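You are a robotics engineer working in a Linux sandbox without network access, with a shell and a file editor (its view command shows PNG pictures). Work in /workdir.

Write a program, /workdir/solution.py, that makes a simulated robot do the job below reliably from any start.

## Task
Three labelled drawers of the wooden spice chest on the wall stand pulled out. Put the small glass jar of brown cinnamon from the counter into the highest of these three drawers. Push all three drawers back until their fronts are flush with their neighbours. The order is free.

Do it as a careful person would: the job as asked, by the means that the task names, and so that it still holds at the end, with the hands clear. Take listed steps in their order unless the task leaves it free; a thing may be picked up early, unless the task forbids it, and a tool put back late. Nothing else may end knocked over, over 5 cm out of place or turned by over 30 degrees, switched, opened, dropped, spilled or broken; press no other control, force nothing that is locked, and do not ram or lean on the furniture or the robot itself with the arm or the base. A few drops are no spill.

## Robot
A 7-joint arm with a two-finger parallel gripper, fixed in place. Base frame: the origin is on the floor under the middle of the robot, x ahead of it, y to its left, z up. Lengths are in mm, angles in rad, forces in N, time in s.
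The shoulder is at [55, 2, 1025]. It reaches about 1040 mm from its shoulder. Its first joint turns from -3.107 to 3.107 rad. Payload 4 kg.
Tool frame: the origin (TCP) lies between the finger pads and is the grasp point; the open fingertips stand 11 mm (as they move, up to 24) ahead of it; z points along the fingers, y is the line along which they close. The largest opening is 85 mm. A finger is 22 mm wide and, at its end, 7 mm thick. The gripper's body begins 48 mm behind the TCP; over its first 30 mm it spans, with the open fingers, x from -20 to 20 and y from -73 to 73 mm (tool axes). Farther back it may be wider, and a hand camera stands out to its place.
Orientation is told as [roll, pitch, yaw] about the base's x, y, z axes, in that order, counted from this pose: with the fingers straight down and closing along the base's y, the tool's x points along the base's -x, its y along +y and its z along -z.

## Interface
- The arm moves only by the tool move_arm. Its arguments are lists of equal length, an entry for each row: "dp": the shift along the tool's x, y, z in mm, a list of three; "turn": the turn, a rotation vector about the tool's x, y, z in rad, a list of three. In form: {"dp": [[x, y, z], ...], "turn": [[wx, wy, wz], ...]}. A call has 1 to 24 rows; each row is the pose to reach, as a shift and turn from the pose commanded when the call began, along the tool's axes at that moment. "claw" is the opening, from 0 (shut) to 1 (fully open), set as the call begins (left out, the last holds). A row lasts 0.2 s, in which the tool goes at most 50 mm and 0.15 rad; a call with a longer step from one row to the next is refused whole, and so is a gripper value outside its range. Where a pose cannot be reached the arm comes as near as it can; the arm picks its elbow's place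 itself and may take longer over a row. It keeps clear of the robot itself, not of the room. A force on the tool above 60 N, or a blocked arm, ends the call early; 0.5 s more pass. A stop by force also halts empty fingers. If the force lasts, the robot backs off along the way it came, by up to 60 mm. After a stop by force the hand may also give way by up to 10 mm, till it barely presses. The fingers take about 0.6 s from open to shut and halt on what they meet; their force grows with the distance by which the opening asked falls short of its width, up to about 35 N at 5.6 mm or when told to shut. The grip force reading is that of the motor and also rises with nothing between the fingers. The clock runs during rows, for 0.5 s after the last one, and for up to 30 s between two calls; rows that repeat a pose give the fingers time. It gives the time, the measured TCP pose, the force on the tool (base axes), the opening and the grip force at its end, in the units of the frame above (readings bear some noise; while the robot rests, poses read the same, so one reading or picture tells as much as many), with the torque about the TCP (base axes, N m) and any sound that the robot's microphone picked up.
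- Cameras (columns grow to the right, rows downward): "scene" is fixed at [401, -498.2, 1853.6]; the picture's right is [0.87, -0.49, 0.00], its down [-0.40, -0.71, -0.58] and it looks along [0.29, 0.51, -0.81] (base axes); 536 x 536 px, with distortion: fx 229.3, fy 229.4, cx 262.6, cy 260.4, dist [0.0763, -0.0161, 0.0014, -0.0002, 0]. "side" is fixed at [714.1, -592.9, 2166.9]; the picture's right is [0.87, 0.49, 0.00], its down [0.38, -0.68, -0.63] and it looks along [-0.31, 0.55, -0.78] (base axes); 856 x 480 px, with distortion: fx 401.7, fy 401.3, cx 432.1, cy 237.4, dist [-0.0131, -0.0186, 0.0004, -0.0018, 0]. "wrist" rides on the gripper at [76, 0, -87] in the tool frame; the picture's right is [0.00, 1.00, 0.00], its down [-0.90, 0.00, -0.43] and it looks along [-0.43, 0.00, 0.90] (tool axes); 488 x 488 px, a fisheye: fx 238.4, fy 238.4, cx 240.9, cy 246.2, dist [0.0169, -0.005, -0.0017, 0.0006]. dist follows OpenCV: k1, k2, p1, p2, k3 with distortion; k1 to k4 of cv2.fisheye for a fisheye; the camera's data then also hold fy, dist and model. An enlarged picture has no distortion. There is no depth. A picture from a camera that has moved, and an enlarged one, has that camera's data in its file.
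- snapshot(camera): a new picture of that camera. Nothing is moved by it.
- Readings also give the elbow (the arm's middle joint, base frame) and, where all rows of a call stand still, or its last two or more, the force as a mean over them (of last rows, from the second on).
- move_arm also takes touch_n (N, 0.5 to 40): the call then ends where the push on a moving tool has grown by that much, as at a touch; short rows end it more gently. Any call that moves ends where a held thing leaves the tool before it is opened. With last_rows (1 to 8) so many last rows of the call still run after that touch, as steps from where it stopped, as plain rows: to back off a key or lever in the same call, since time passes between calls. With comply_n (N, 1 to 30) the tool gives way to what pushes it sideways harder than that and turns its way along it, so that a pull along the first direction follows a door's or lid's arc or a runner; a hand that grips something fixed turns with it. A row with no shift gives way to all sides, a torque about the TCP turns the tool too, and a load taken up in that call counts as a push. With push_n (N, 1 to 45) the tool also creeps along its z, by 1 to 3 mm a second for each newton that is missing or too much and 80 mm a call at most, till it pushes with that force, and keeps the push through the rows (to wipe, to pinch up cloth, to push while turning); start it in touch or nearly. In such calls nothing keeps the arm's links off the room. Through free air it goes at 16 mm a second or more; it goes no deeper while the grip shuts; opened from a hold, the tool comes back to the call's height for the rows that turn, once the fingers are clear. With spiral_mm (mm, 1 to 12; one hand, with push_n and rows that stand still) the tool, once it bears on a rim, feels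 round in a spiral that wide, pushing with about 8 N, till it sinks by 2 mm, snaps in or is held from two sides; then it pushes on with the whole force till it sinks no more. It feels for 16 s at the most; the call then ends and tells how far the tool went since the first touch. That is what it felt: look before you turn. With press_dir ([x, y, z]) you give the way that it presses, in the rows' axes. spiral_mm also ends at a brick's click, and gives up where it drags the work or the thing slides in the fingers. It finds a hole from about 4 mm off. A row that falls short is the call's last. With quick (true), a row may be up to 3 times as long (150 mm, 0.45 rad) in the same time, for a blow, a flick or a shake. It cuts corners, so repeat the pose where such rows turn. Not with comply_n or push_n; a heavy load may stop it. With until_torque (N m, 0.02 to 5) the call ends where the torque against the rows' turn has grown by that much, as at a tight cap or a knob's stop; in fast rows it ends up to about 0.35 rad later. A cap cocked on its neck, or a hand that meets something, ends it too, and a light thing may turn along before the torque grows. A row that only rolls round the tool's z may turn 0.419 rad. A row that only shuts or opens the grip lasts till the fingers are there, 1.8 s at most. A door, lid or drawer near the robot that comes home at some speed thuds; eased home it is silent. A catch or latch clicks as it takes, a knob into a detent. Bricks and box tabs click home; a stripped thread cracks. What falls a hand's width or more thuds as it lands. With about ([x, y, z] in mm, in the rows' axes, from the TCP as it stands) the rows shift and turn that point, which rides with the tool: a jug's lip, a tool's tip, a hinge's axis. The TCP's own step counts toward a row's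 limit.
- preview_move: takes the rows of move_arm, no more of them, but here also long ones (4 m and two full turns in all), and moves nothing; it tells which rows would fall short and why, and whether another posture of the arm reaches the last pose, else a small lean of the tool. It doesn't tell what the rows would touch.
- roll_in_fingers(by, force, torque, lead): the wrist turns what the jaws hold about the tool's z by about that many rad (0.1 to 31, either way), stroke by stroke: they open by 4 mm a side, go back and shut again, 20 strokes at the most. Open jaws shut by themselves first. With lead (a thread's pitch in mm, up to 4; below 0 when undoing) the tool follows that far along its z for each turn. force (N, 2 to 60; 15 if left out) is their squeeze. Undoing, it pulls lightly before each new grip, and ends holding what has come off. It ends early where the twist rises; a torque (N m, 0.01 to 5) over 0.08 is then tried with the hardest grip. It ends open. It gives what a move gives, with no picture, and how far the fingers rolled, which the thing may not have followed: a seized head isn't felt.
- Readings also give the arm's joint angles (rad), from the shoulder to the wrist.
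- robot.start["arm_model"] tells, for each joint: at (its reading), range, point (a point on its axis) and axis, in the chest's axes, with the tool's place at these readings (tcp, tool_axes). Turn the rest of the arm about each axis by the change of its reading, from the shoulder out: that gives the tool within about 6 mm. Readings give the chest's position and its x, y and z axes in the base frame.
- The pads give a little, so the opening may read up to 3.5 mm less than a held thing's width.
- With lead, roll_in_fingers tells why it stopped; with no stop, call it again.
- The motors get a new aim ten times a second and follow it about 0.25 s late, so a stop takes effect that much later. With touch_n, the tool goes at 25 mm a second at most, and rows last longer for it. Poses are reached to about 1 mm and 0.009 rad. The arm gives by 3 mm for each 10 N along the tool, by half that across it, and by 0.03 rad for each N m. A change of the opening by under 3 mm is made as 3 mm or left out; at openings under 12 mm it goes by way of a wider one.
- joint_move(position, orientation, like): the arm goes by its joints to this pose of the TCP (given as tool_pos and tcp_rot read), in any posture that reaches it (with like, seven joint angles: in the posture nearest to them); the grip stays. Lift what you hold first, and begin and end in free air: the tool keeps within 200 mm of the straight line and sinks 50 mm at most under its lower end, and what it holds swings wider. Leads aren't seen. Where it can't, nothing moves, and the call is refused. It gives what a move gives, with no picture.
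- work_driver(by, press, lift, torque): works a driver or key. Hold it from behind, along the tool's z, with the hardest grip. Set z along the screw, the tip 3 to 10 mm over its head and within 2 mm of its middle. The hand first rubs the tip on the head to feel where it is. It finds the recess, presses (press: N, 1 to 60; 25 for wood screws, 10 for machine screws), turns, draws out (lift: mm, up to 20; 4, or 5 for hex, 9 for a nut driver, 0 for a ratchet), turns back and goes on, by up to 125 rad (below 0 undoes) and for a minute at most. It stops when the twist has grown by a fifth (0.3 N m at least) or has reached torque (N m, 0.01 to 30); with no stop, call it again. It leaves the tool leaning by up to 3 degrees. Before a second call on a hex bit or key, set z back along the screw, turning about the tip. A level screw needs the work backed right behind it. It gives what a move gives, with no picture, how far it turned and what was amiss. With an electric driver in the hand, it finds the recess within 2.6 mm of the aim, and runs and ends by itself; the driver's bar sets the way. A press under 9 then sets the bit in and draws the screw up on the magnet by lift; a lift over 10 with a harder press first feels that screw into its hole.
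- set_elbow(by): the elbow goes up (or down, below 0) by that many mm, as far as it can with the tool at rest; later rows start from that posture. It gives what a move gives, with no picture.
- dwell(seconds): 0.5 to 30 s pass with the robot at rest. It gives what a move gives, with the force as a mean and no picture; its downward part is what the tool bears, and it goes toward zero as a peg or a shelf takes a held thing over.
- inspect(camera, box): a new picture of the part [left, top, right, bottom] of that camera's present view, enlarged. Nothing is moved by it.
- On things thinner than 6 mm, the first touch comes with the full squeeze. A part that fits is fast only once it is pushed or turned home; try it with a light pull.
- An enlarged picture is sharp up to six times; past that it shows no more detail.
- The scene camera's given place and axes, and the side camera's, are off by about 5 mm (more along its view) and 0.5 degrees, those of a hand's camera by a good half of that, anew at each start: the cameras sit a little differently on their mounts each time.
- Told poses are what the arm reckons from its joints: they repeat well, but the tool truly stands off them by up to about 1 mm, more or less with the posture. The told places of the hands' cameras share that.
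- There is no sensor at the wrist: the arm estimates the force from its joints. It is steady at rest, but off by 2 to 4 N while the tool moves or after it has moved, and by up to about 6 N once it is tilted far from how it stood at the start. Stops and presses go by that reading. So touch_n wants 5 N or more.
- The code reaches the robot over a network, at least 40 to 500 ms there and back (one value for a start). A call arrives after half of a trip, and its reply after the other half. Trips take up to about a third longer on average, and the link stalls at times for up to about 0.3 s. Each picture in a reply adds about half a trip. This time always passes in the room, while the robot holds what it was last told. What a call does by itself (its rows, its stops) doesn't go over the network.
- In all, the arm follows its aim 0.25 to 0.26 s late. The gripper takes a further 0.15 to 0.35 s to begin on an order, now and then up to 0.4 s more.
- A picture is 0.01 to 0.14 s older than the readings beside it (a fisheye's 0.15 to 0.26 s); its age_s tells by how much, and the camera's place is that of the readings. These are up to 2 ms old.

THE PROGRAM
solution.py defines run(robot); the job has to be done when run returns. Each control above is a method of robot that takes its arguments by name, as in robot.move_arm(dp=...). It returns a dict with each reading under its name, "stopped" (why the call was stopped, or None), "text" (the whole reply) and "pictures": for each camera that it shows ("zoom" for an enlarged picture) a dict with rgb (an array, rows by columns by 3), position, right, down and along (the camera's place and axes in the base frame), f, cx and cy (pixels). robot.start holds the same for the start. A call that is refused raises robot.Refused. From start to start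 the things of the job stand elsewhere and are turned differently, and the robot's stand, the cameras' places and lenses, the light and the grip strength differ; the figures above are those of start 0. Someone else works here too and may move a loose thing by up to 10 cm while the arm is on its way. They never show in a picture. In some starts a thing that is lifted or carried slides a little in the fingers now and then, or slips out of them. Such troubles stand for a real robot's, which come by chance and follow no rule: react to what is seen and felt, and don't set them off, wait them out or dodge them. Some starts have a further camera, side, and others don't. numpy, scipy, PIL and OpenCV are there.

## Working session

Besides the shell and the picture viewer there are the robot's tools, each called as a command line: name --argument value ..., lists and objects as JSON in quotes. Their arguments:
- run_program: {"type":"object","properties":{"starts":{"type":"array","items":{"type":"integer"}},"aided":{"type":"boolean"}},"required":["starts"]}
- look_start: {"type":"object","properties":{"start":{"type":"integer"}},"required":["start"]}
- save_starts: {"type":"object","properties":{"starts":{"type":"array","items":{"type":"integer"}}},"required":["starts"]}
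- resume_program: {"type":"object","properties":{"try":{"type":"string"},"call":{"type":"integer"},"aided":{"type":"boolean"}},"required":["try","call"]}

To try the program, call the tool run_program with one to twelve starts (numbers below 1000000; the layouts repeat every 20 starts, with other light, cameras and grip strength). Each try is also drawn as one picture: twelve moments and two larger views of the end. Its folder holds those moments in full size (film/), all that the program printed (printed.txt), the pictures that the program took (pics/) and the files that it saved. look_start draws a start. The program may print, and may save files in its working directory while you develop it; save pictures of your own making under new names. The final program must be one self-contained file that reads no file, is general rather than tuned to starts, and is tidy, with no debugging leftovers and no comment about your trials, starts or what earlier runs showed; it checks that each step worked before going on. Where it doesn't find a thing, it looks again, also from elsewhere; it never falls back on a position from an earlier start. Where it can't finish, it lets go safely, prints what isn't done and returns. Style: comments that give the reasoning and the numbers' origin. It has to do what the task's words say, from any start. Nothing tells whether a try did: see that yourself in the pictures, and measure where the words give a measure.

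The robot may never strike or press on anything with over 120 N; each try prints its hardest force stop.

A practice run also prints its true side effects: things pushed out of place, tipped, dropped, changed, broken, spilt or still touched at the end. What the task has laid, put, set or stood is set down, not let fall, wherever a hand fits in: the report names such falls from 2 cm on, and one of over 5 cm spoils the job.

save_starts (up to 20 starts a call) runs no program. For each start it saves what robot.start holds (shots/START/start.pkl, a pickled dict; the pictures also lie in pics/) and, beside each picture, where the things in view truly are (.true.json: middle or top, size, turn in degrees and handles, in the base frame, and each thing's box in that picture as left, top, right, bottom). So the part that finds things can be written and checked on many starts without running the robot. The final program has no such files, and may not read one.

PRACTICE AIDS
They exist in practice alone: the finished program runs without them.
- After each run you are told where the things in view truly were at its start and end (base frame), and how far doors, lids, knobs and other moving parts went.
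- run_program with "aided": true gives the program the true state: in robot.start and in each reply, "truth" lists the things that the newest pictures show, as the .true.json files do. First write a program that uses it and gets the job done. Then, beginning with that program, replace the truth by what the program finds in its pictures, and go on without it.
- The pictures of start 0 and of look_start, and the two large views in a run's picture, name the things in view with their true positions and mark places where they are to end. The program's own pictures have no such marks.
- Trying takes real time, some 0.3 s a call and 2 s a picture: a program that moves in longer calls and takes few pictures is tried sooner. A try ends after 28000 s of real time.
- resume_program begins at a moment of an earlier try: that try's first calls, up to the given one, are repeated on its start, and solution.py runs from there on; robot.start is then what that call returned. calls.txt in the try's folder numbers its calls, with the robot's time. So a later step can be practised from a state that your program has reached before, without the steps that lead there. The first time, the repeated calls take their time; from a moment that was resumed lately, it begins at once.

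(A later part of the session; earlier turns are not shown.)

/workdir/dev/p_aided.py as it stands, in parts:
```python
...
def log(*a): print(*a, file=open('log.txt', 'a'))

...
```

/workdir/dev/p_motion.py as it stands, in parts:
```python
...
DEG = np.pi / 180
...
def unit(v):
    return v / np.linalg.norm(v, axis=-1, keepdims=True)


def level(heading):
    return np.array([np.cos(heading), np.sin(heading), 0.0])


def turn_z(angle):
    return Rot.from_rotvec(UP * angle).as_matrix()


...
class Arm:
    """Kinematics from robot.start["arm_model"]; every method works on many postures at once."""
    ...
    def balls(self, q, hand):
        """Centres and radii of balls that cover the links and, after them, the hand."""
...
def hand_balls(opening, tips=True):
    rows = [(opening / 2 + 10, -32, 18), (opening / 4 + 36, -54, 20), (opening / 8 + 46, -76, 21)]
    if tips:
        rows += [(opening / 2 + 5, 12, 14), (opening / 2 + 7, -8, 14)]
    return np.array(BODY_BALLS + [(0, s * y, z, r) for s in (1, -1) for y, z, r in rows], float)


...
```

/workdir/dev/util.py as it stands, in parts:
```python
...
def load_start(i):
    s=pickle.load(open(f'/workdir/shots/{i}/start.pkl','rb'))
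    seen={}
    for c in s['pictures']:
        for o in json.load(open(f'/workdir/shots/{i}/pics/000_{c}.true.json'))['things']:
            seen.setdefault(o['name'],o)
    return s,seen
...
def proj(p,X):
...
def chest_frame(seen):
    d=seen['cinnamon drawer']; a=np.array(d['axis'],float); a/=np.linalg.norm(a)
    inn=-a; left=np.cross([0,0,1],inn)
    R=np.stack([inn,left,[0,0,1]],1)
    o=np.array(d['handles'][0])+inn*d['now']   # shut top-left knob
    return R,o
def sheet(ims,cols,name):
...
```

View /workdir/dev/sc.png

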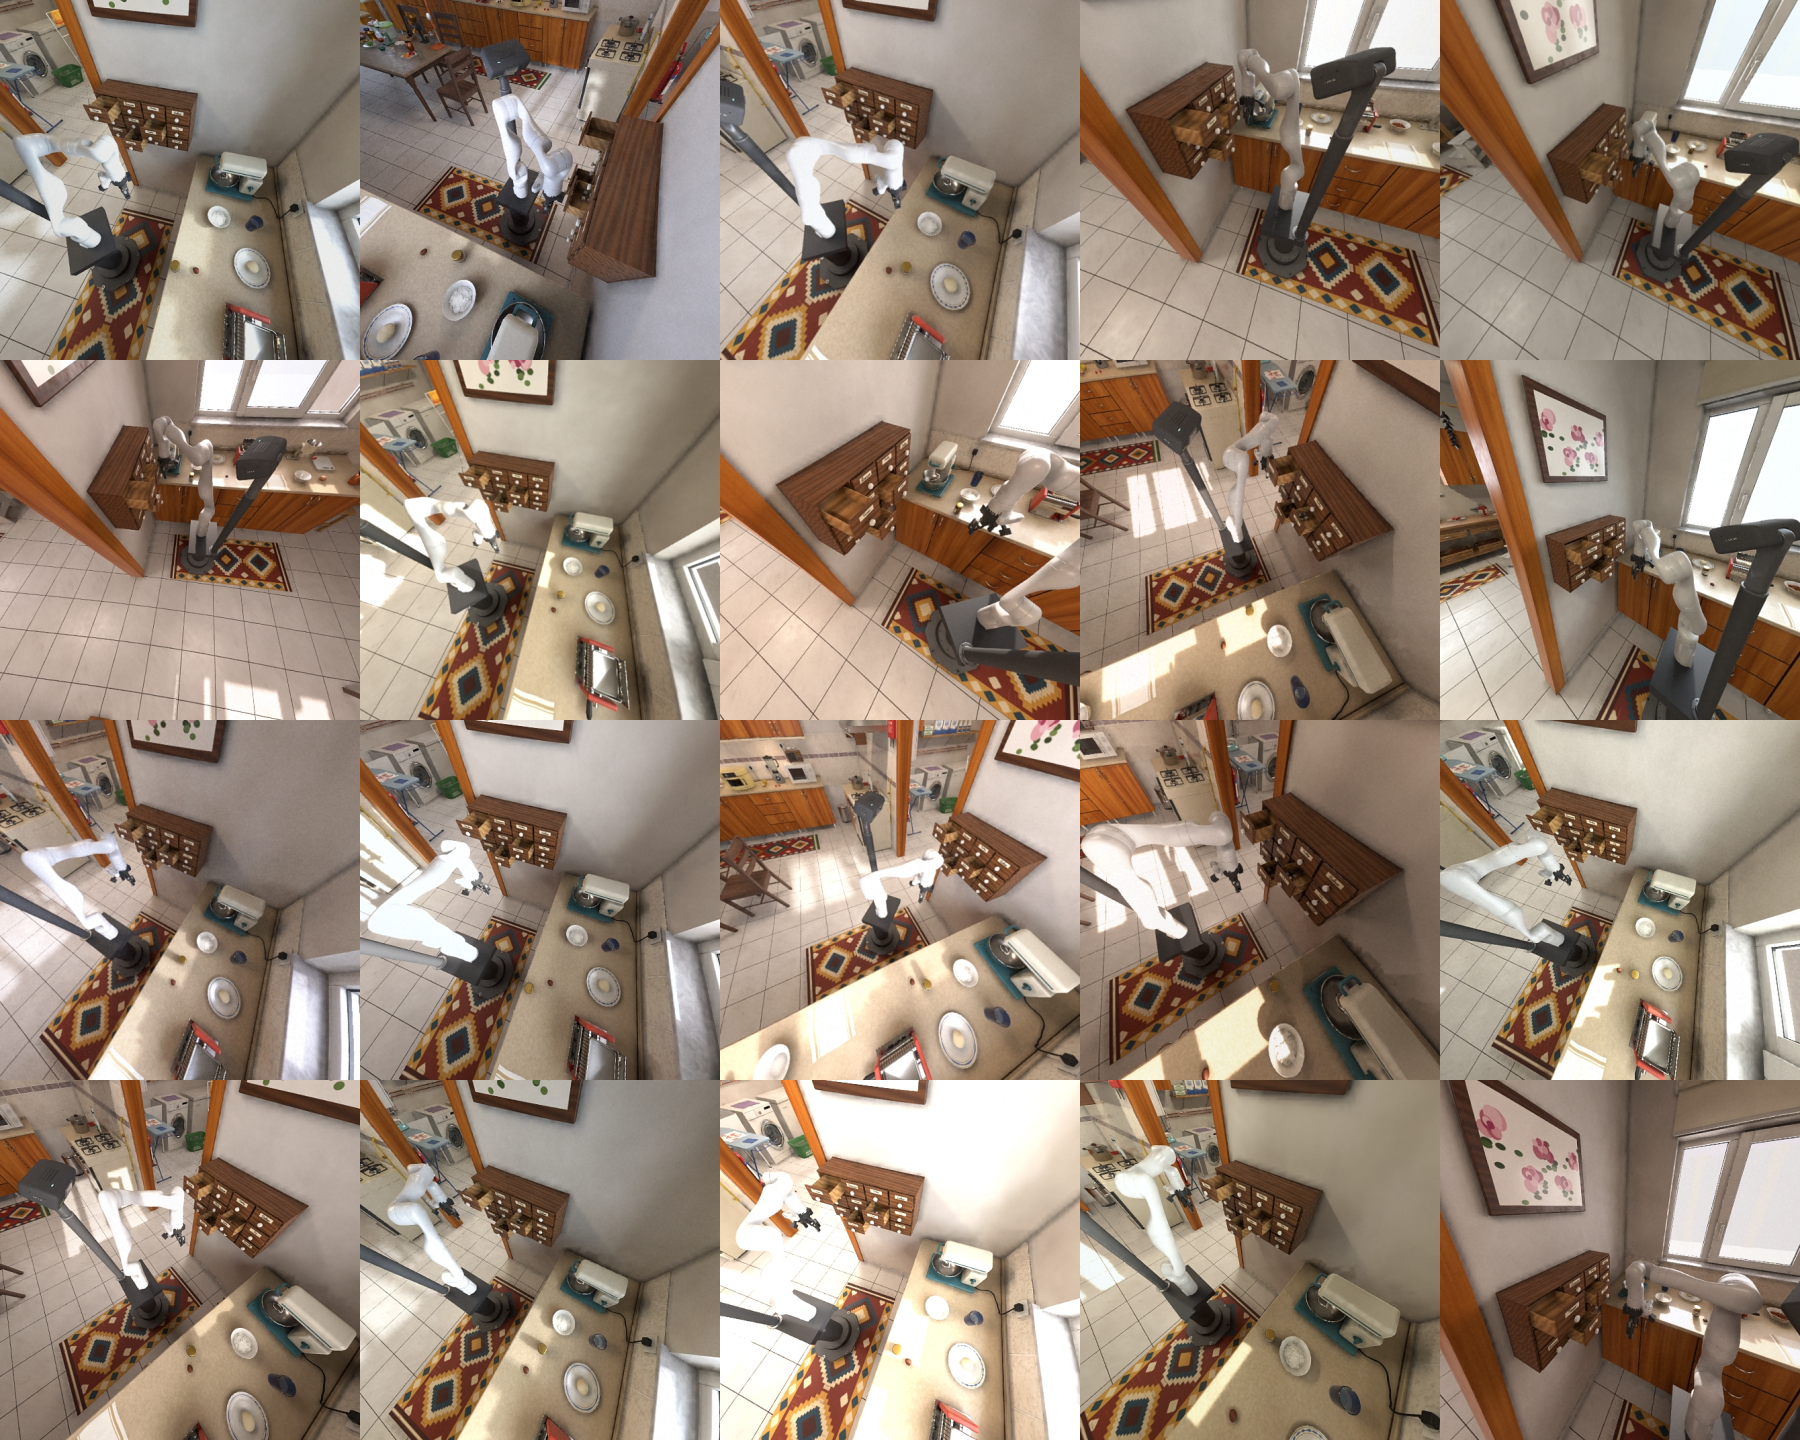

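```bash
cd /workdir/dev; cat > col.py <<'E'
from util import *
np.set_printoptions(precision=2,suppress=True,linewidth=200)
for i in range(0,40):
    s,seen=load_start(i); R,o=chest_frame(seen)
    row=[]
    for c in ('scene','side'):
        p=s['pictures'][c]; im=cv2.GaussianBlur(p['rgb'].astype(np.float32),(0,0),1)+4
        med=np.median(im.reshape(-1,3),0)
        L=np.log(im/med)
        g=np.stack(np.meshgrid(np.linspace(40,160,7),np.linspace(-510,60,30),[73]),-1).reshape(-1,3)
        uv=proj(p,g@R.T+o).round().astype(int)
        ok=(uv>=0).all(1)&(uv[:,0]<im.shape[1])&(uv[:,1]<im.shape[0]); uv=uv[ok]
        if len(uv)==0: row.append('none'); continue
        v=L[uv[:,1],uv[:,0]]; f=np.c_[v[:,0]-v[:,1],v[:,1]-v[:,2],v[:,1]]
        row.append(f'{med} {np.median(f,0)} {ok.mean():.1f}')
    print(i,*row,sep=' | ')
E
python col.py
```

```text
0 | [143.   132.58 119.32] [ 0.26  0.18 -0.64] 1.0 | [163.5  156.54 146.04] [ 0.3   0.25 -0.71] 1.0
1 | [129.45 116.38 109.93] [ 0.27  0.22 -0.58] 1.0 | [120.51 107.01  97.92] [ 0.25  0.2  -0.59] 1.0
2 | [158.16 143.55 129.03] [ 0.28  0.19 -0.69] 1.0 | [150.33 126.01 107.44] [ 0.25  0.23 -0.62] 1.0
3 | [148.31 128.51 111.58] [ 0.21  0.14 -0.62] 1.0 | [165.08 143.51 126.24] [ 0.3   0.25 -0.81] 1.0
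4 | [140.95 125.69 110.28] [ 0.27  0.24 -0.8 ] 1.0 | [126.48 112.37  94.8 ] [ 0.29  0.25 -0.7 ] 1.0
5 | [168.68 149.39 137.83] [ 0.31  0.26 -0.87] 1.0 | [171.36 141.72 123.02] [ 0.28  0.27 -0.81] 1.0
6 | [167.38 150.84 130.83] [ 0.27  0.22 -0.69] 1.0 | [132.07 115.36  95.88] [ 0.27  0.22 -0.58] 1.0
7 | [179.29 155.48 136.41] [ 0.27  0.21 -0.73] 1.0 | [176.78 157.7  145.03] [ 0.3   0.26 -0.8 ] 1.0
8 | [147.02 123.65 103.55] [ 0.31  0.27 -0.83] 1.0 | [158.36 138.27 119.03] [ 0.3   0.27 -0.88] 1.0
9 | [138.54 120.11 105.86] [ 0.16  0.13 -0.47] 1.0 | [152.35 128.31 108.11] [ 0.26  0.22 -0.62] 0.9
10 | [147.25 131.41 121.48] [ 0.32  0.26 -0.83] 1.0 | [131.03 115.61 105.15] [ 0.3   0.26 -0.76] 1.0
11 | [151.31 135.73 120.85] [ 0.26  0.17 -0.6 ] 1.0 | [159.64 137.33 119.71] [ 0.28  0.23 -0.61] 1.0
12 | [181.84 158.67 140.3 ] [ 0.26  0.18 -0.63] 1.0 | [123.28 106.93  94.09] [ 0.22  0.16 -0.47] 1.0
13 | [127.53 104.04  87.42] [ 0.28  0.27 -0.82] 1.0 | [141.44 116.01  95.02] [ 0.26  0.22 -0.86] 1.0
14 | [174.4  163.63 145.79] [ 0.3   0.24 -0.74] 1.0 | [117.86 114.18 102.42] [ 0.27  0.21 -0.63] 1.0
15 | [150.05 130.51 114.75] [ 0.27  0.21 -0.65] 1.0 | [125.03 101.49  83.25] [ 0.22  0.17 -0.4 ] 1.0
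16 | [147.88 135.42 119.78] [ 0.29  0.23 -0.73] 1.0 | [135.27 123.6  110.68] [ 0.3   0.25 -0.76] 1.0
17 | [246.25 225.11 201.59] [ 0.3   0.22 -0.74] 1.0 | [178.43 150.28 126.83] [ 0.31  0.25 -0.75] 1.0
18 | [149.48 131.52 105.96] [ 0.26  0.18 -0.74] 1.0 | [164.1  140.83 115.95] [ 0.29  0.23 -0.83] 1.0
19 | [128.12 107.46  93.65] [ 0.24  0.19 -0.63] 1.0 | [125.27  96.33  75.43] [ 0.23  0.18 -0.4 ] 1.0
20 | [147.25 124.32 102.95] [ 0.27  0.22 -0.74] 1.0 | [152.93 128.47 106.09] [ 0.27  0.23 -0.77] 1.0
21 | [129.55 115.32 106.43] [ 0.32  0.28 -0.89] 1.0 | [131.41 107.18  93.61] [ 0.32  0.3  -0.89] 1.0
22 | [135.02 113.79  98.27] [ 0.24  0.22 -0.81] 1.0 | [147.7  126.62 110.93] [ 0.29  0.27 -0.91] 1.0
23 | [121.3  101.73  87.38] [ 0.2   0.18 -0.63] 1.0 | [161.43 137.57 115.77] [ 0.27  0.19 -0.69] 0.8
24 | [126.38 109.23  95.23] [ 0.27  0.24 -0.82] 1.0 | [119.87 107.62  95.23] [ 0.29  0.24 -0.7 ] 1.0
25 | [131.79 110.57  93.25] [ 0.16  0.17 -0.58] 1.0 | [150.65 112.51  90.35] [ 0.18  0.23 -0.53] 0.9
26 | [148.31 129.03 110.61] [ 0.27  0.21 -0.69] 1.0 | [120.06 100.01  87.5 ] [ 0.24  0.23 -0.65] 1.0
27 | [120.55 108.84  94.67] [ 0.25  0.2  -0.7 ] 1.0 | [130.55 124.69 111.83] [ 0.31  0.26 -0.78] 1.0
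28 | [193.83 168.56 147.63] [ 0.3   0.22 -0.77] 1.0 | [169.69 150.96 134.74] [ 0.32  0.26 -0.78] 1.0
29 | [146.5  125.18 105.89] [ 0.29  0.25 -0.73] 1.0 | [124.8  105.82  87.66] [ 0.28  0.24 -0.59] 1.0
30 | [140.13 123.76 106.6 ] [ 0.28  0.21 -0.66] 1.0 | [126.08 108.14  92.06] [ 0.23  0.22 -0.49] 1.0
31 | [148.72 134.86 121.23] [ 0.28  0.2  -0.7 ] 1.0 | [178.16 159.9  141.23] [ 0.3   0.26 -0.66] 1.0
32 | [146.49 130.11 113.23] [ 0.29  0.24 -0.75] 1.0 | [155.16 137.1  123.12] [ 0.29  0.22 -0.76] 1.0
33 | [146.55 121.56 107.52] [ 0.2   0.16 -0.65] 1.0 | [117.26  87.27  70.87] [ 0.21  0.23 -0.65] 1.0
34 | [139.69 122.47 104.5 ] [ 0.25  0.19 -0.63] 1.0 | [112.3   92.27  74.99] [ 0.28  0.26 -0.55] 1.0
35 | [163.99 146.66 129.14] [ 0.29  0.2  -0.74] 1.0 | [130.36 111.55  95.63] [ 0.31  0.26 -0.8 ] 1.0
36 | [173.94 157.4  141.41] [ 0.31  0.25 -0.71] 1.0 | [147.43 119.01  98.51] [ 0.22  0.2  -0.44] 1.0
37 | [193.07 178.88 160.34] [ 0.3   0.24 -0.83] 1.0 | [153.97 124.95 103.84] [ 0.28  0.23 -0.72] 1.0
38 | [187.95 163.45 143.18] [ 0.28  0.2  -0.71] 1.0 | [167.39 149.22 136.02] [ 0.34  0.29 -0.93] 1.0
39 | [148.21 113.44  93.7 ] [ 0.11  0.16 -0.4 ] 1.0 | [183.51 159.64 136.18] [ 0.32  0.27 -0.73] 1.0
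```

```bash
cd /workdir/dev; cat > t_coarse.py <<'E'
from util import *
exec(open('p_motion.py').read())
np.set_printoptions(precision=1,suppress=True,linewidth=200)
import sys,time
def step(v,a,b): return np.clip((v-a)/(b-a),0,1)
def sample(img,uv,fill=0):
    s=uv.shape[:-1]; uv=uv.astype(np.float32).reshape(-1,s[-1],2)
    return cv2.remap(img,uv,None,cv2.INTER_LINEAR,borderValue=fill).reshape(s+img.shape[2:])
def wood(p):
    im=cv2.GaussianBlur(p['rgb'].astype(np.float32),(0,0),0.7)+4
    r,g,b=np.moveaxis(np.log(im/np.median(im,(0,1))),-1,0)
    w=step(g,-0.15,-0.4)*step(r-g,0.02,0.12)*step(r-g,0.62,0.48)*step(g-b,0.65,0.48)
    return cv2.morphologyEx(w,cv2.MORPH_CLOSE,cv2.getStructuringElement(cv2.MORPH_ELLIPSE,(7,7)))
LOW,HIGH=np.array([21,-528,-262]),np.array([175,75,73])
def coarse(pics,arm,q,dbg=None):
    cell=10; xs=np.arange(-1100,1101,cell); X,Y=np.meshgrid(xs,xs)
    plan=0; maps=[]
    for p in pics:
        w=2*wood(p)-1
        c,r=arm.balls(q,hand_balls(85))
        for a,rad in zip(c[0],r):
            d=a-p['position']
            if d@p['along']>50: cv2.circle(w,tuple(proj(p,a).round().astype(int)),int(p['f']*rad/(d@p['along']))+1,0,-1)
        maps.append(w)
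        P=np.stack([np.stack([X,Y,np.full(X.shape,1296+z)],-1) for z in np.linspace(LOW[2]+12,HIGH[2]-8,6)])
        v=sample(w,proj(p,P)); v[unit(P-p['position'])@p['along']<0.35]=0
        plan=plan+np.sort(v,0)[:2].mean(0)
    k=np.mgrid[-34:35,-34:35][::-1].transpose(1,2,0)*cell
    best=(-1e9,)
    half=(HIGH-LOW)[:2]/2
    for h in np.arange(0,180,2)*DEG:
        t=(np.abs(k@turn_z(h)[:2,:2])<half).all(-1).astype(np.float32)
        s=cv2.filter2D(plan.astype(np.float32),-1,t/t.sum(),borderType=cv2.BORDER_CONSTANT)
        i=np.unravel_index(s.argmax(),s.shape)
        if s[i]>best[0]: best=(s[i],X[i],Y[i],h)
    s,x,y,h=best
    if level(h)[:2]@[x,y]<0: h-=np.pi
    o=np.array([x,y,1296])-turn_z(h)@[*(LOW+HIGH)[:2]/2,0]
    # refine
    edges=np.array([[x_,y_,z_] for x_ in (LOW[0],HIGH[0]) for y_ in np.linspace(LOW[1],HIGH[1],3) for z_ in (LOW[2],HIGH[2])],float)
    def score(v):
        tot=0
        for p,w in zip(pics,maps):
            uv=proj(p,edges@turn_z(v[2]).T+[v[0],v[1],1296])
            m=np.zeros(w.shape,np.uint8); cv2.fillConvexPoly(m,cv2.convexHull((uv*8).astype(np.int32)),1,8,3)
            tot+=w[m>0].sum()*(np.linalg.norm(o-p['position'])/p['f'])**2
        return tot
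    o0,h0=o.copy(),h
    v=np.array([o[0],o[1],h]); sc=score(v)
    for size in (16,8,4,2):
        while True:
            c=[v+np.array(d)*[size,size,size/400] for d in np.mgrid[-1:2,-1:2,-1:2].reshape(3,-1).T]
            ss=[score(u) for u in c]
            if max(ss)<=sc: break
            v,sc=c[int(np.argmax(ss))],max(ss)
    if dbg is not None: dbg+=[cv2.resize(((maps[0]+1)*127).astype(np.uint8),(221,221)),((plan/len(pics)+1)*127).astype(np.uint8)]
    return o0,h0,np.array([v[0],v[1],1296]),v[2],s/len(pics)
dbg=[]
for i in range(40):
    s,seen=load_start(i); R,o=chest_frame(seen); h=np.arctan2(R[1,0],R[0,0]); arm=Arm(s); row=[]
    mid=np.array([0,-225,0])
    for cams in (['scene'],['side'],['scene','side']):
        t=time.time()
        a,ha,b,hb,sc=coarse([s['pictures'][c] for c in cams],arm,np.array(s['joint angles']),dbg if cams==['scene'] and i<20 else None)
        e=lambda a,ha:np.r_[((a+turn_z(ha)@mid-o-R@mid)@R)[:2],(ha-h)/DEG]
        row.append(f'{e(a,ha).round()} {e(b,hb).round()} {sc:.2f}')
    print(i,*row,sep=' | ')
print(time.time()-t)
sheet(dbg,8,'dbg.png')
E
python t_coarse.py
```

```text
0 | [35.  9. -3.] [15. 11. -1.] 0.88 | [ 20. -12.   1.] [ 8. -2.  0.] 0.76 | [28.  2. -3.] [11.  3.  0.] 0.81
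1 | [20. 12.  0.] [5. 4. 1.] 1.00 | [30. 25.  4.] [16.  2. -0.] 0.74 | [20. 12.  0.] [7. 4. 0.] 0.85
2 | [ 20. -15.   1.] [ 1. -2.  1.] 0.78 | [34.  3. -1.] [18.  3. -0.] 0.51 | [27. -8.  1.] [6. 2. 0.] 0.63
3 | [10.  8. -4.] [12.  2. -1.] 0.67 | [10. 15. -2.] [12.  3.  1.] 0.97 | [10.  5. -2.] [13.  3. -0.] 0.82
4 | [10.  5. -2.] [ 7.  5. -1.] 0.99 | [30. 12.  0.] [19. 12. -0.] 0.52 | [20. 12.  0.] [ 9. 12. -0.] 0.73
5 | [10.  8.  2.] [-7. 33. -6.] 1.00 | [20.  2.  0.] [19. -2.  0.] 1.00 | [20. 12.  0.] [16.  2. -1.] 0.99
6 | [28.  2. -3.] [17.  2.  0.] 0.91 | [34.  5. -1.] [20.  3. -2.] 0.47 | [34.  5. -1.] [16.  3. -1.] 0.68
7 | [-2. 12. -1.] [ 2. 10. -0.] 0.75 | [20.  1.  1.] [13. -0.  1.] 0.99 | [13. 12. -1.] [12.  2.  1.] 0.86
8 | [20. 12.  0.] [4. 4. 0.] 0.90 | [30. 12.  0.] [21. -0.  0.] 0.96 | [20. 15. -2.] [6. 3. 0.] 0.92
9 | [20.  8. -4.] [14.  4. -1.] 0.63 | [ 10. -35.  -2.] [15. -5. -1.] 0.93 | [10. -5. -2.] [14.  3. -1.] 0.77
10 | [20. -5. -2.] [ 10. -11.   1.] 0.96 | [20.  2.  0.] [10.  4. -1.] 0.58 | [20.  2.  0.] [10. -4.  0.] 0.76
11 | [31. 12. -6.] [21. 11.  1.] 0.86 | [30.  2.  0.] [19. -0.  1.] 0.76 | [30.  5. -2.] [21.  5.  2.] 0.79
12 | [13.  0. -3.] [18.  0.  1.] 0.69 | [13. 11. -1.] [ 2. 11. -1.] 0.36 | [13. 11. -1.] [15.  1.  0.] 0.51
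13 | [-20.  12.   0.] [-24.   4.   1.] 0.72 | [20.  2.  0.] [19. -2.  0.] 1.00 | [0. 2. 0.] [-13.   2.   2.] 0.83
14 | [30.  5. -2.] [15.  5.  1.] 0.97 | [40.  2.  0.] [24.  8. -1.] 0.57 | [40.  2.  0.] [18.  6.  0.] 0.77
15 | [40.  5. -2.] [21. -3.  2.] 0.72 | [40. 12.  0.] [23. 12. -0.] 0.44 | [40.  2.  0.] [22.  2.  1.] 0.57
16 | [40. -5. -2.] [23. -5.  0.] 0.91 | [20. 15. -2.] [4. 3. 1.] 0.76 | [20. -2. -4.] [13.  2.  0.] 0.82
17 | [40. 15. -2.] [17.  3.  2.] 0.97 | [30. 12.  0.] [10.  4.  1.] 0.86 | [30. 12.  0.] [14.  4.  1.] 0.91
18 | [10. -8.  0.] [-7. -8. -1.] 0.73 | [20. -8.  0.] [ 12. -10.   1.] 0.99 | [10. -8.  0.] [-6. -8.  0.] 0.86
19 | [30. 15. -2.] [13. 17. -0.] 0.80 | [30. -8.  0.] [23. -0. -0.] 0.55 | [30. 12.  0.] [18. 16. -1.] 0.67
20 | [21. -5. -3.] [  5. -10.   1.] 0.78 | [20.  5. -1.] [13.  1.  1.] 0.91 | [20. -9. -1.] [ 7. -6.  1.] 0.85
21 | [40.  2.  0.] [18. 12. -1.] 0.79 | [30.  2.  0.] [24.  2.  0.] 0.96 | [30.  2.  0.] [23.  6. -0.] 0.87
22 | [34. -1.  1.] [14. -1.  1.] 0.78 | [20.  3. -1.] [ 9. -0.  0.] 0.91 | [27. -4. -1.] [12. -2.  1.] 0.83
23 | [20. -5. -2.] [15. -5. -2.] 0.81 | [10. 38. -4.] [15.  2. -1.] 0.76 | [10.  5. -2.] [13. -1. -2.] 0.78
24 | [10. 15. -2.] [ 4.  9. -1.] 0.98 | [30. 12.  0.] [17. 10. -1.] 0.46 | [20. 12.  0.] [ 4. 10. -1.] 0.69
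25 | [30.  2.  0.] [ 4.  8. -2.] 0.65 | [40.  2.  0.] [21.  4. -1.] 0.61 | [30.  2.  0.] [14.  2.  0.] 0.62
26 | [49. -5. -3.] [20. -8.  1.] 0.86 | [41.  9.  1.] [23.  6. -2.] 0.54 | [42. -2. -1.] [25.  1. -1.] 0.68
27 | [20.  1.  1.] [ 0.  8. -1.] 0.71 | [27. -2. -1.] [10.  9. -0.] 0.68 | [20.  1.  1.] [ 4.  7. -0.] 0.69
28 | [ 0. 15. -2.] [-1.  5.  0.] 0.72 | [20. 12.  0.] [ 5. 14.  0.] 0.86 | [ 0. 15. -2.] [-0.  7.  0.] 0.78
29 | [30. -5. -2.] [16. -7.  1.] 0.88 | [30.  2.  0.] [18.  4. -1.] 0.43 | [30. -8.  0.] [16. -6.  1.] 0.64
30 | [ 30. -15.  -2.] [14. -3. -1.] 0.28 | [-1597.  -568.  -166.] [-1597.  -568.  -166.] 0.00 | [-1714.  -485.   -76.] [-1686.  -531.   -81.] 0.00
31 | [20.  5. -2.] [-1.  5. -0.] 0.63 | [40. -8.  0.] [18. -8.  1.] 0.70 | [20. -5. -2.] [2. 5. 0.] 0.65
32 | [35. -7. -3.] [20. -4.  2.] 0.86 | [ 20. -10.  -1.] [18. -9.  2.] 1.00 | [21. -7. -3.] [19. -7.  2.] 0.92
33 | [10.  8. -4.] [ 5.  6. -2.] 0.66 | [30. -8.  0.] [12. -2. -1.] 0.60 | [30. -8.  0.] [10. -0. -1.] 0.61
34 | [60. 12.  0.] [34. 14.  1.] 0.69 | [40. -8.  0.] [21. -0. -1.] 0.43 | [40.  2.  0.] [26.  8.  0.] 0.53
35 | [50. 22.  0.] [20.  6.  2.] 0.62 | [30.  8.  2.] [12. 12. -1.] 0.60 | [30. 12.  0.] [18.  8.  1.] 0.60
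36 | [21.  2. -6.] [16. -5.  1.] 0.83 | [20.  2.  0.] [12.  4.  0.] 0.65 | [30.  2.  0.] [14.  2.  0.] 0.72
37 | [ 10. -22.   2.] [ -1. -14.   1.] 0.96 | [30.  2.  0.] [13.  4. -1.] 0.63 | [ 20. -12.   2.] [  2. -10.   1.] 0.76
38 | [10.  5. -2.] [-4. -3.  0.] 0.66 | [30.  2.  0.] [24.  4.  0.] 0.91 | [20.  5. -2.] [-3. -1.  0.] 0.78
39 | [62. 31. 12.] [11.  8. -0.] 0.26 | [20.  2.  0.] [ 4. -0.  1.] 0.89 | [20. 12.  0.] [ 9.  2. -0.] 0.54
0.366727352142334/workdir/dev/t_coarse.py:45: RuntimeWarning: invalid value encountered in cast
  m=np.zeros(w.shape,np.uint8); cv2.fillConvexPoly(m,cv2.convexHull((uv*8).astype(np.int32)),1,8,3)
```

View /workdir/dev/dbg.png

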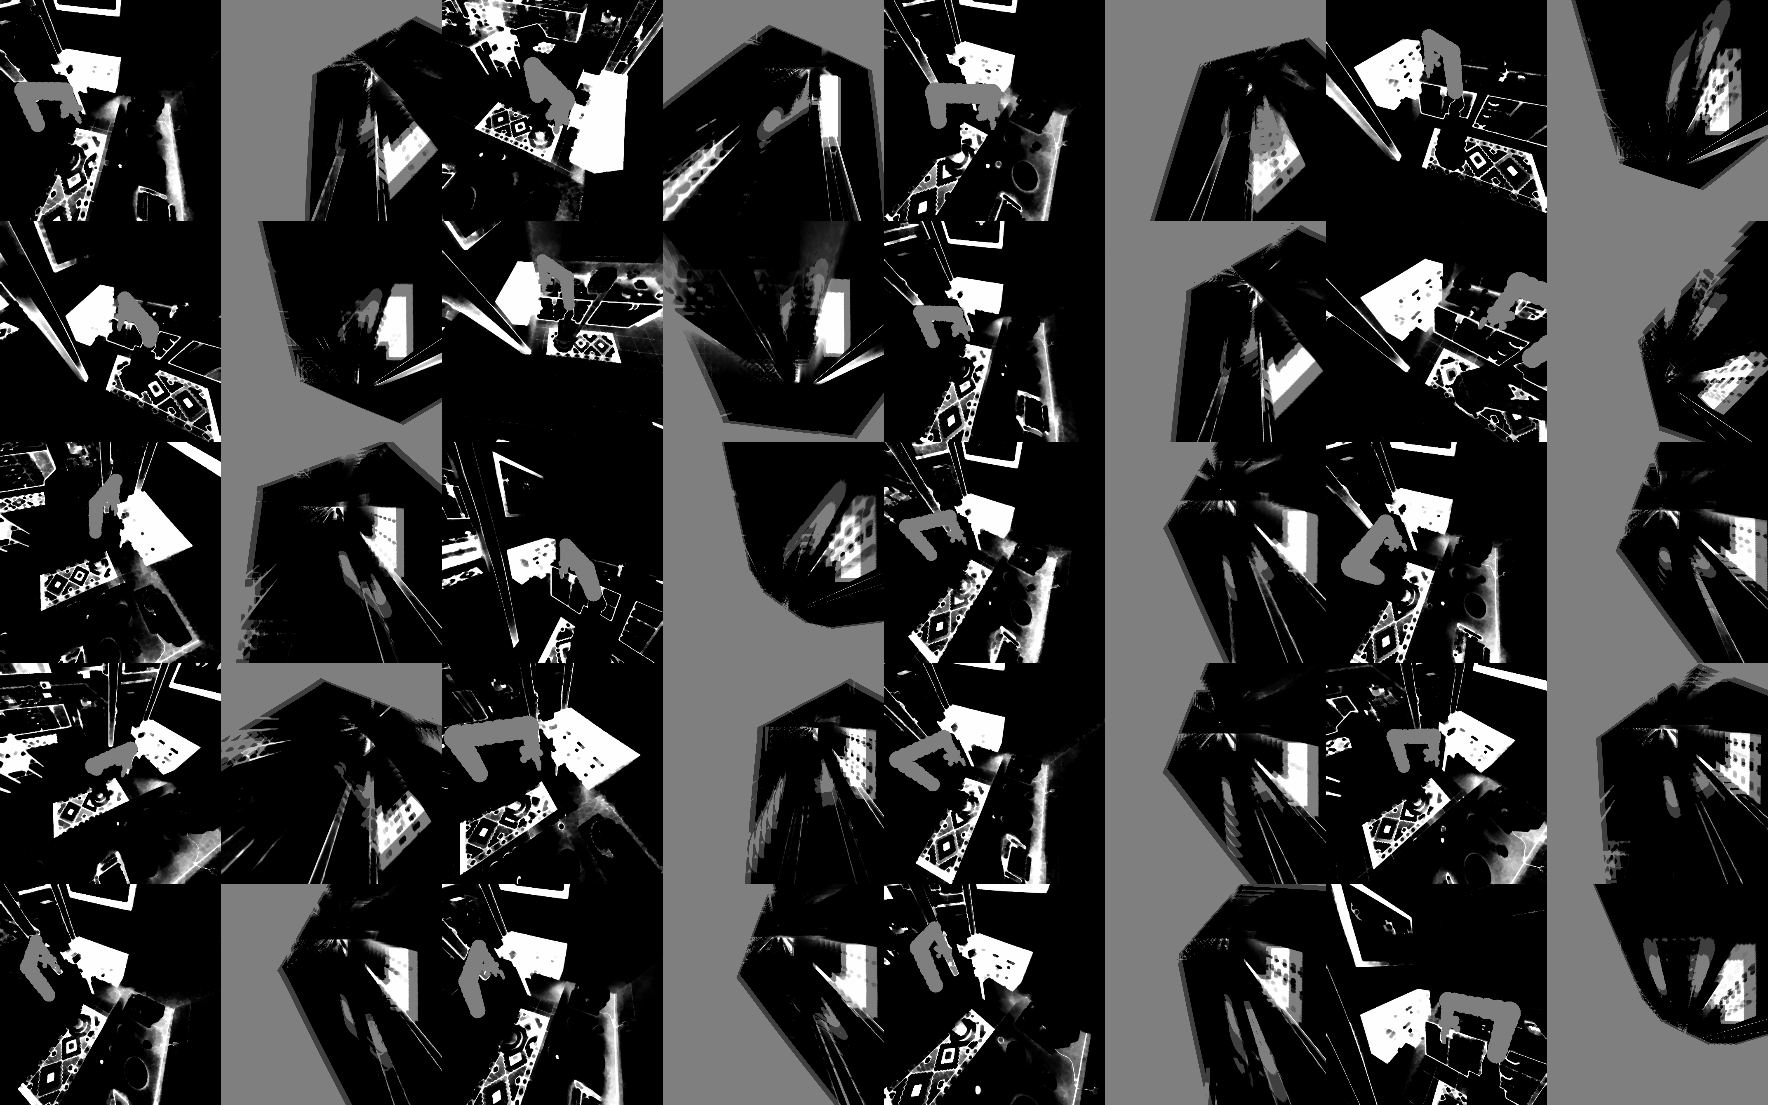

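```bash
cd /workdir/dev; cat > t_dims.py <<'E'
src=open('t_coarse.py').read().split('dbg=[]\nfor')[0]; exec(src)
data=[]
for i in range(40):
    s,seen=load_start(i); R,o=chest_frame(seen); arm=Arm(s)
    for c in ('scene','side'):
        p=s['pictures'][c]; w=2*wood(p)-1
        cs,r=arm.balls(np.array(s['joint angles']),hand_balls(85))
        for a,rad in zip(cs[0],r):
            d=a-p['position']
            if d@p['along']>50: cv2.circle(w,tuple(proj(p,a).round().astype(int)),int(p['f']*rad/(d@p['along']))+1,0,-1)
        data.append((p,w,R,o))
def score(v):
    tot=0
    e=np.array([[x,y,z] for x in (v[0],v[3]) for y in np.linspace(v[1],v[4],3) for z in (v[2],v[5])],float)
    for p,w,R,o in data:
        uv=proj(p,e@R.T+o); m=np.zeros(w.shape,np.uint8); cv2.fillConvexPoly(m,cv2.convexHull((uv*8).astype(np.int32)),1,8,3)
        tot+=w[m>0].sum()*(np.linalg.norm(o-p['position'])/p['f'])**2
    return tot
v=np.r_[LOW,HIGH].astype(float); sc=score(v)
for size in (8,4,2,1):
    while True:
        c=[v+s*size*e for e in np.eye(6) for s in (1,-1)]; ss=[score(u) for u in c]
        if max(ss)<=sc: break
        v,sc=c[int(np.argmax(ss))],max(ss)
print(v)
E
python t_dims.py
```

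```text
[  19. -526. -266.  193.   77.   73.]
```

```bash
cd /workdir/dev; cat >> util.py <<'E'
def recs():
    out={}
    for f in sorted(glob.glob('/workdir/runs/*/rec.pkl')):
        out[f.split('/')[-2]]=pickle.load(open(f,'rb'))
    return out
E
python -c "
from util import *
R=recs(); ims=[]
for k,r in R.items():
    print(k,[e['tag'] for e in r['rec']][:3])
    for e in r['rec']:
        if e['tag']=='chest' and not k.startswith('006'): ims.append(e['pic']['rgb'])
sheet(ims[:12],4,'c.png')
"
```

```text
006_start0 ['chest', 'prepush(1, 2)', 'pushed(1, 2)']
007_start0 ['chest', 'prepush(1, 2)', 'pushed(1, 2)']
007_start1 ['chest', 'prepush(1, 2)', 'pushed(1, 2)']
007_start11 ['chest', 'prepush(1, 2)', 'pushed(1, 2)']
008_start13 ['chest', 'prepush(1, 2)', 'pushed(1, 2)']
008_start17 ['chest', 'prepush(1, 2)', 'pushed(1, 2)']
008_start2 ['chest', 'prepush(1, 2)', 'pushed(1, 2)']
008_start24 ['chest', 'prepush(1, 2)', 'pushed(1, 2)']
008_start26 ['chest', 'prepush(1, 2)', 'pushed(1, 2)']
008_start29 ['chest', 'prepush(1, 2)', 'pushed(1, 2)']
008_start3 ['chest', 'prepush(1, 2)', 'pushed(1, 2)']
008_start5 ['chest', 'prepush(1, 2)', 'pushed(1, 2)']
008_start7 ['chest', 'prepush(1, 2)', 'pushed(1, 2)']
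008_start8 ['chest', 'prepush(1, 2)', 'pushed(1, 2)']
```

View /workdir/dev/c.png

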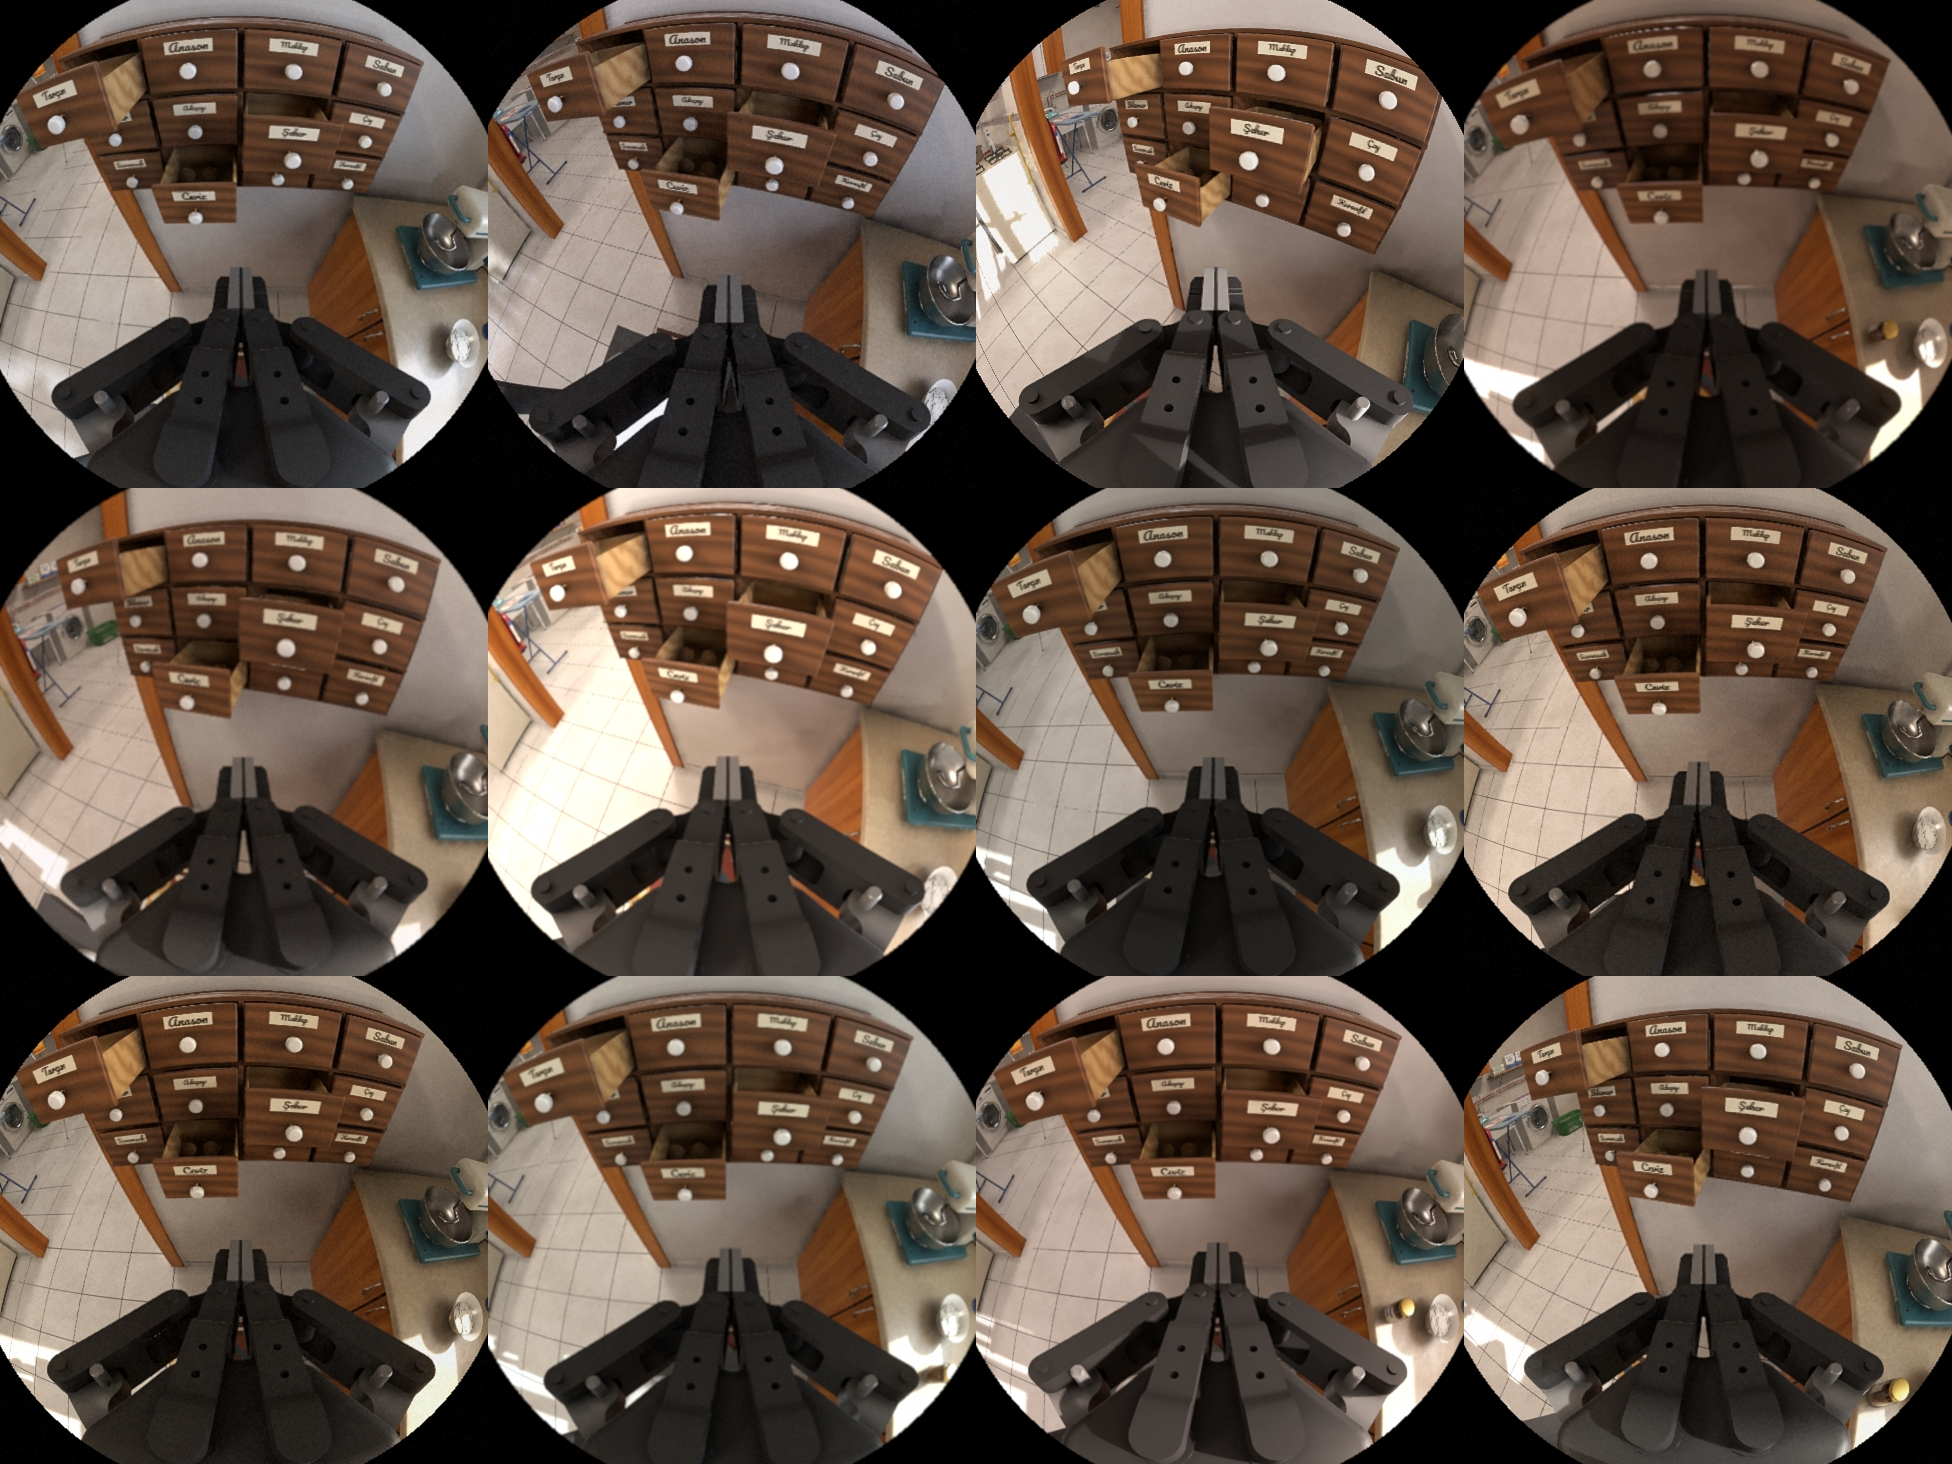

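```bash
cd /workdir/dev; python -c "
from util import *
R=recs(); ims=[]
for k in ['008_start17','008_start13','008_start2']:
    for e in R[k]['rec']:
        if e['tag'] in ('prepush(1, 2)','prepush(2, 1)','carried','prepush(0, 0)','end'): ims.append(cv2.resize(e['pic']['rgb'],(400,400),interpolation=cv2.INTER_AREA))
sheet(ims,5,'c.png')
ims=[]
for k in ['008_start17','008_start13','008_start2','008_start29']:
    n=0
    for e in R[k]['rec']:
        if e['tag'] in ('counter','jar160','jar60','jar0','lifted') and n<5: ims.append(cv2.resize(e['pic']['rgb'],(400,400),interpolation=cv2.INTER_AREA)); n+=1
sheet(ims,5,'d.png')
"
```

```text
(no output)
```

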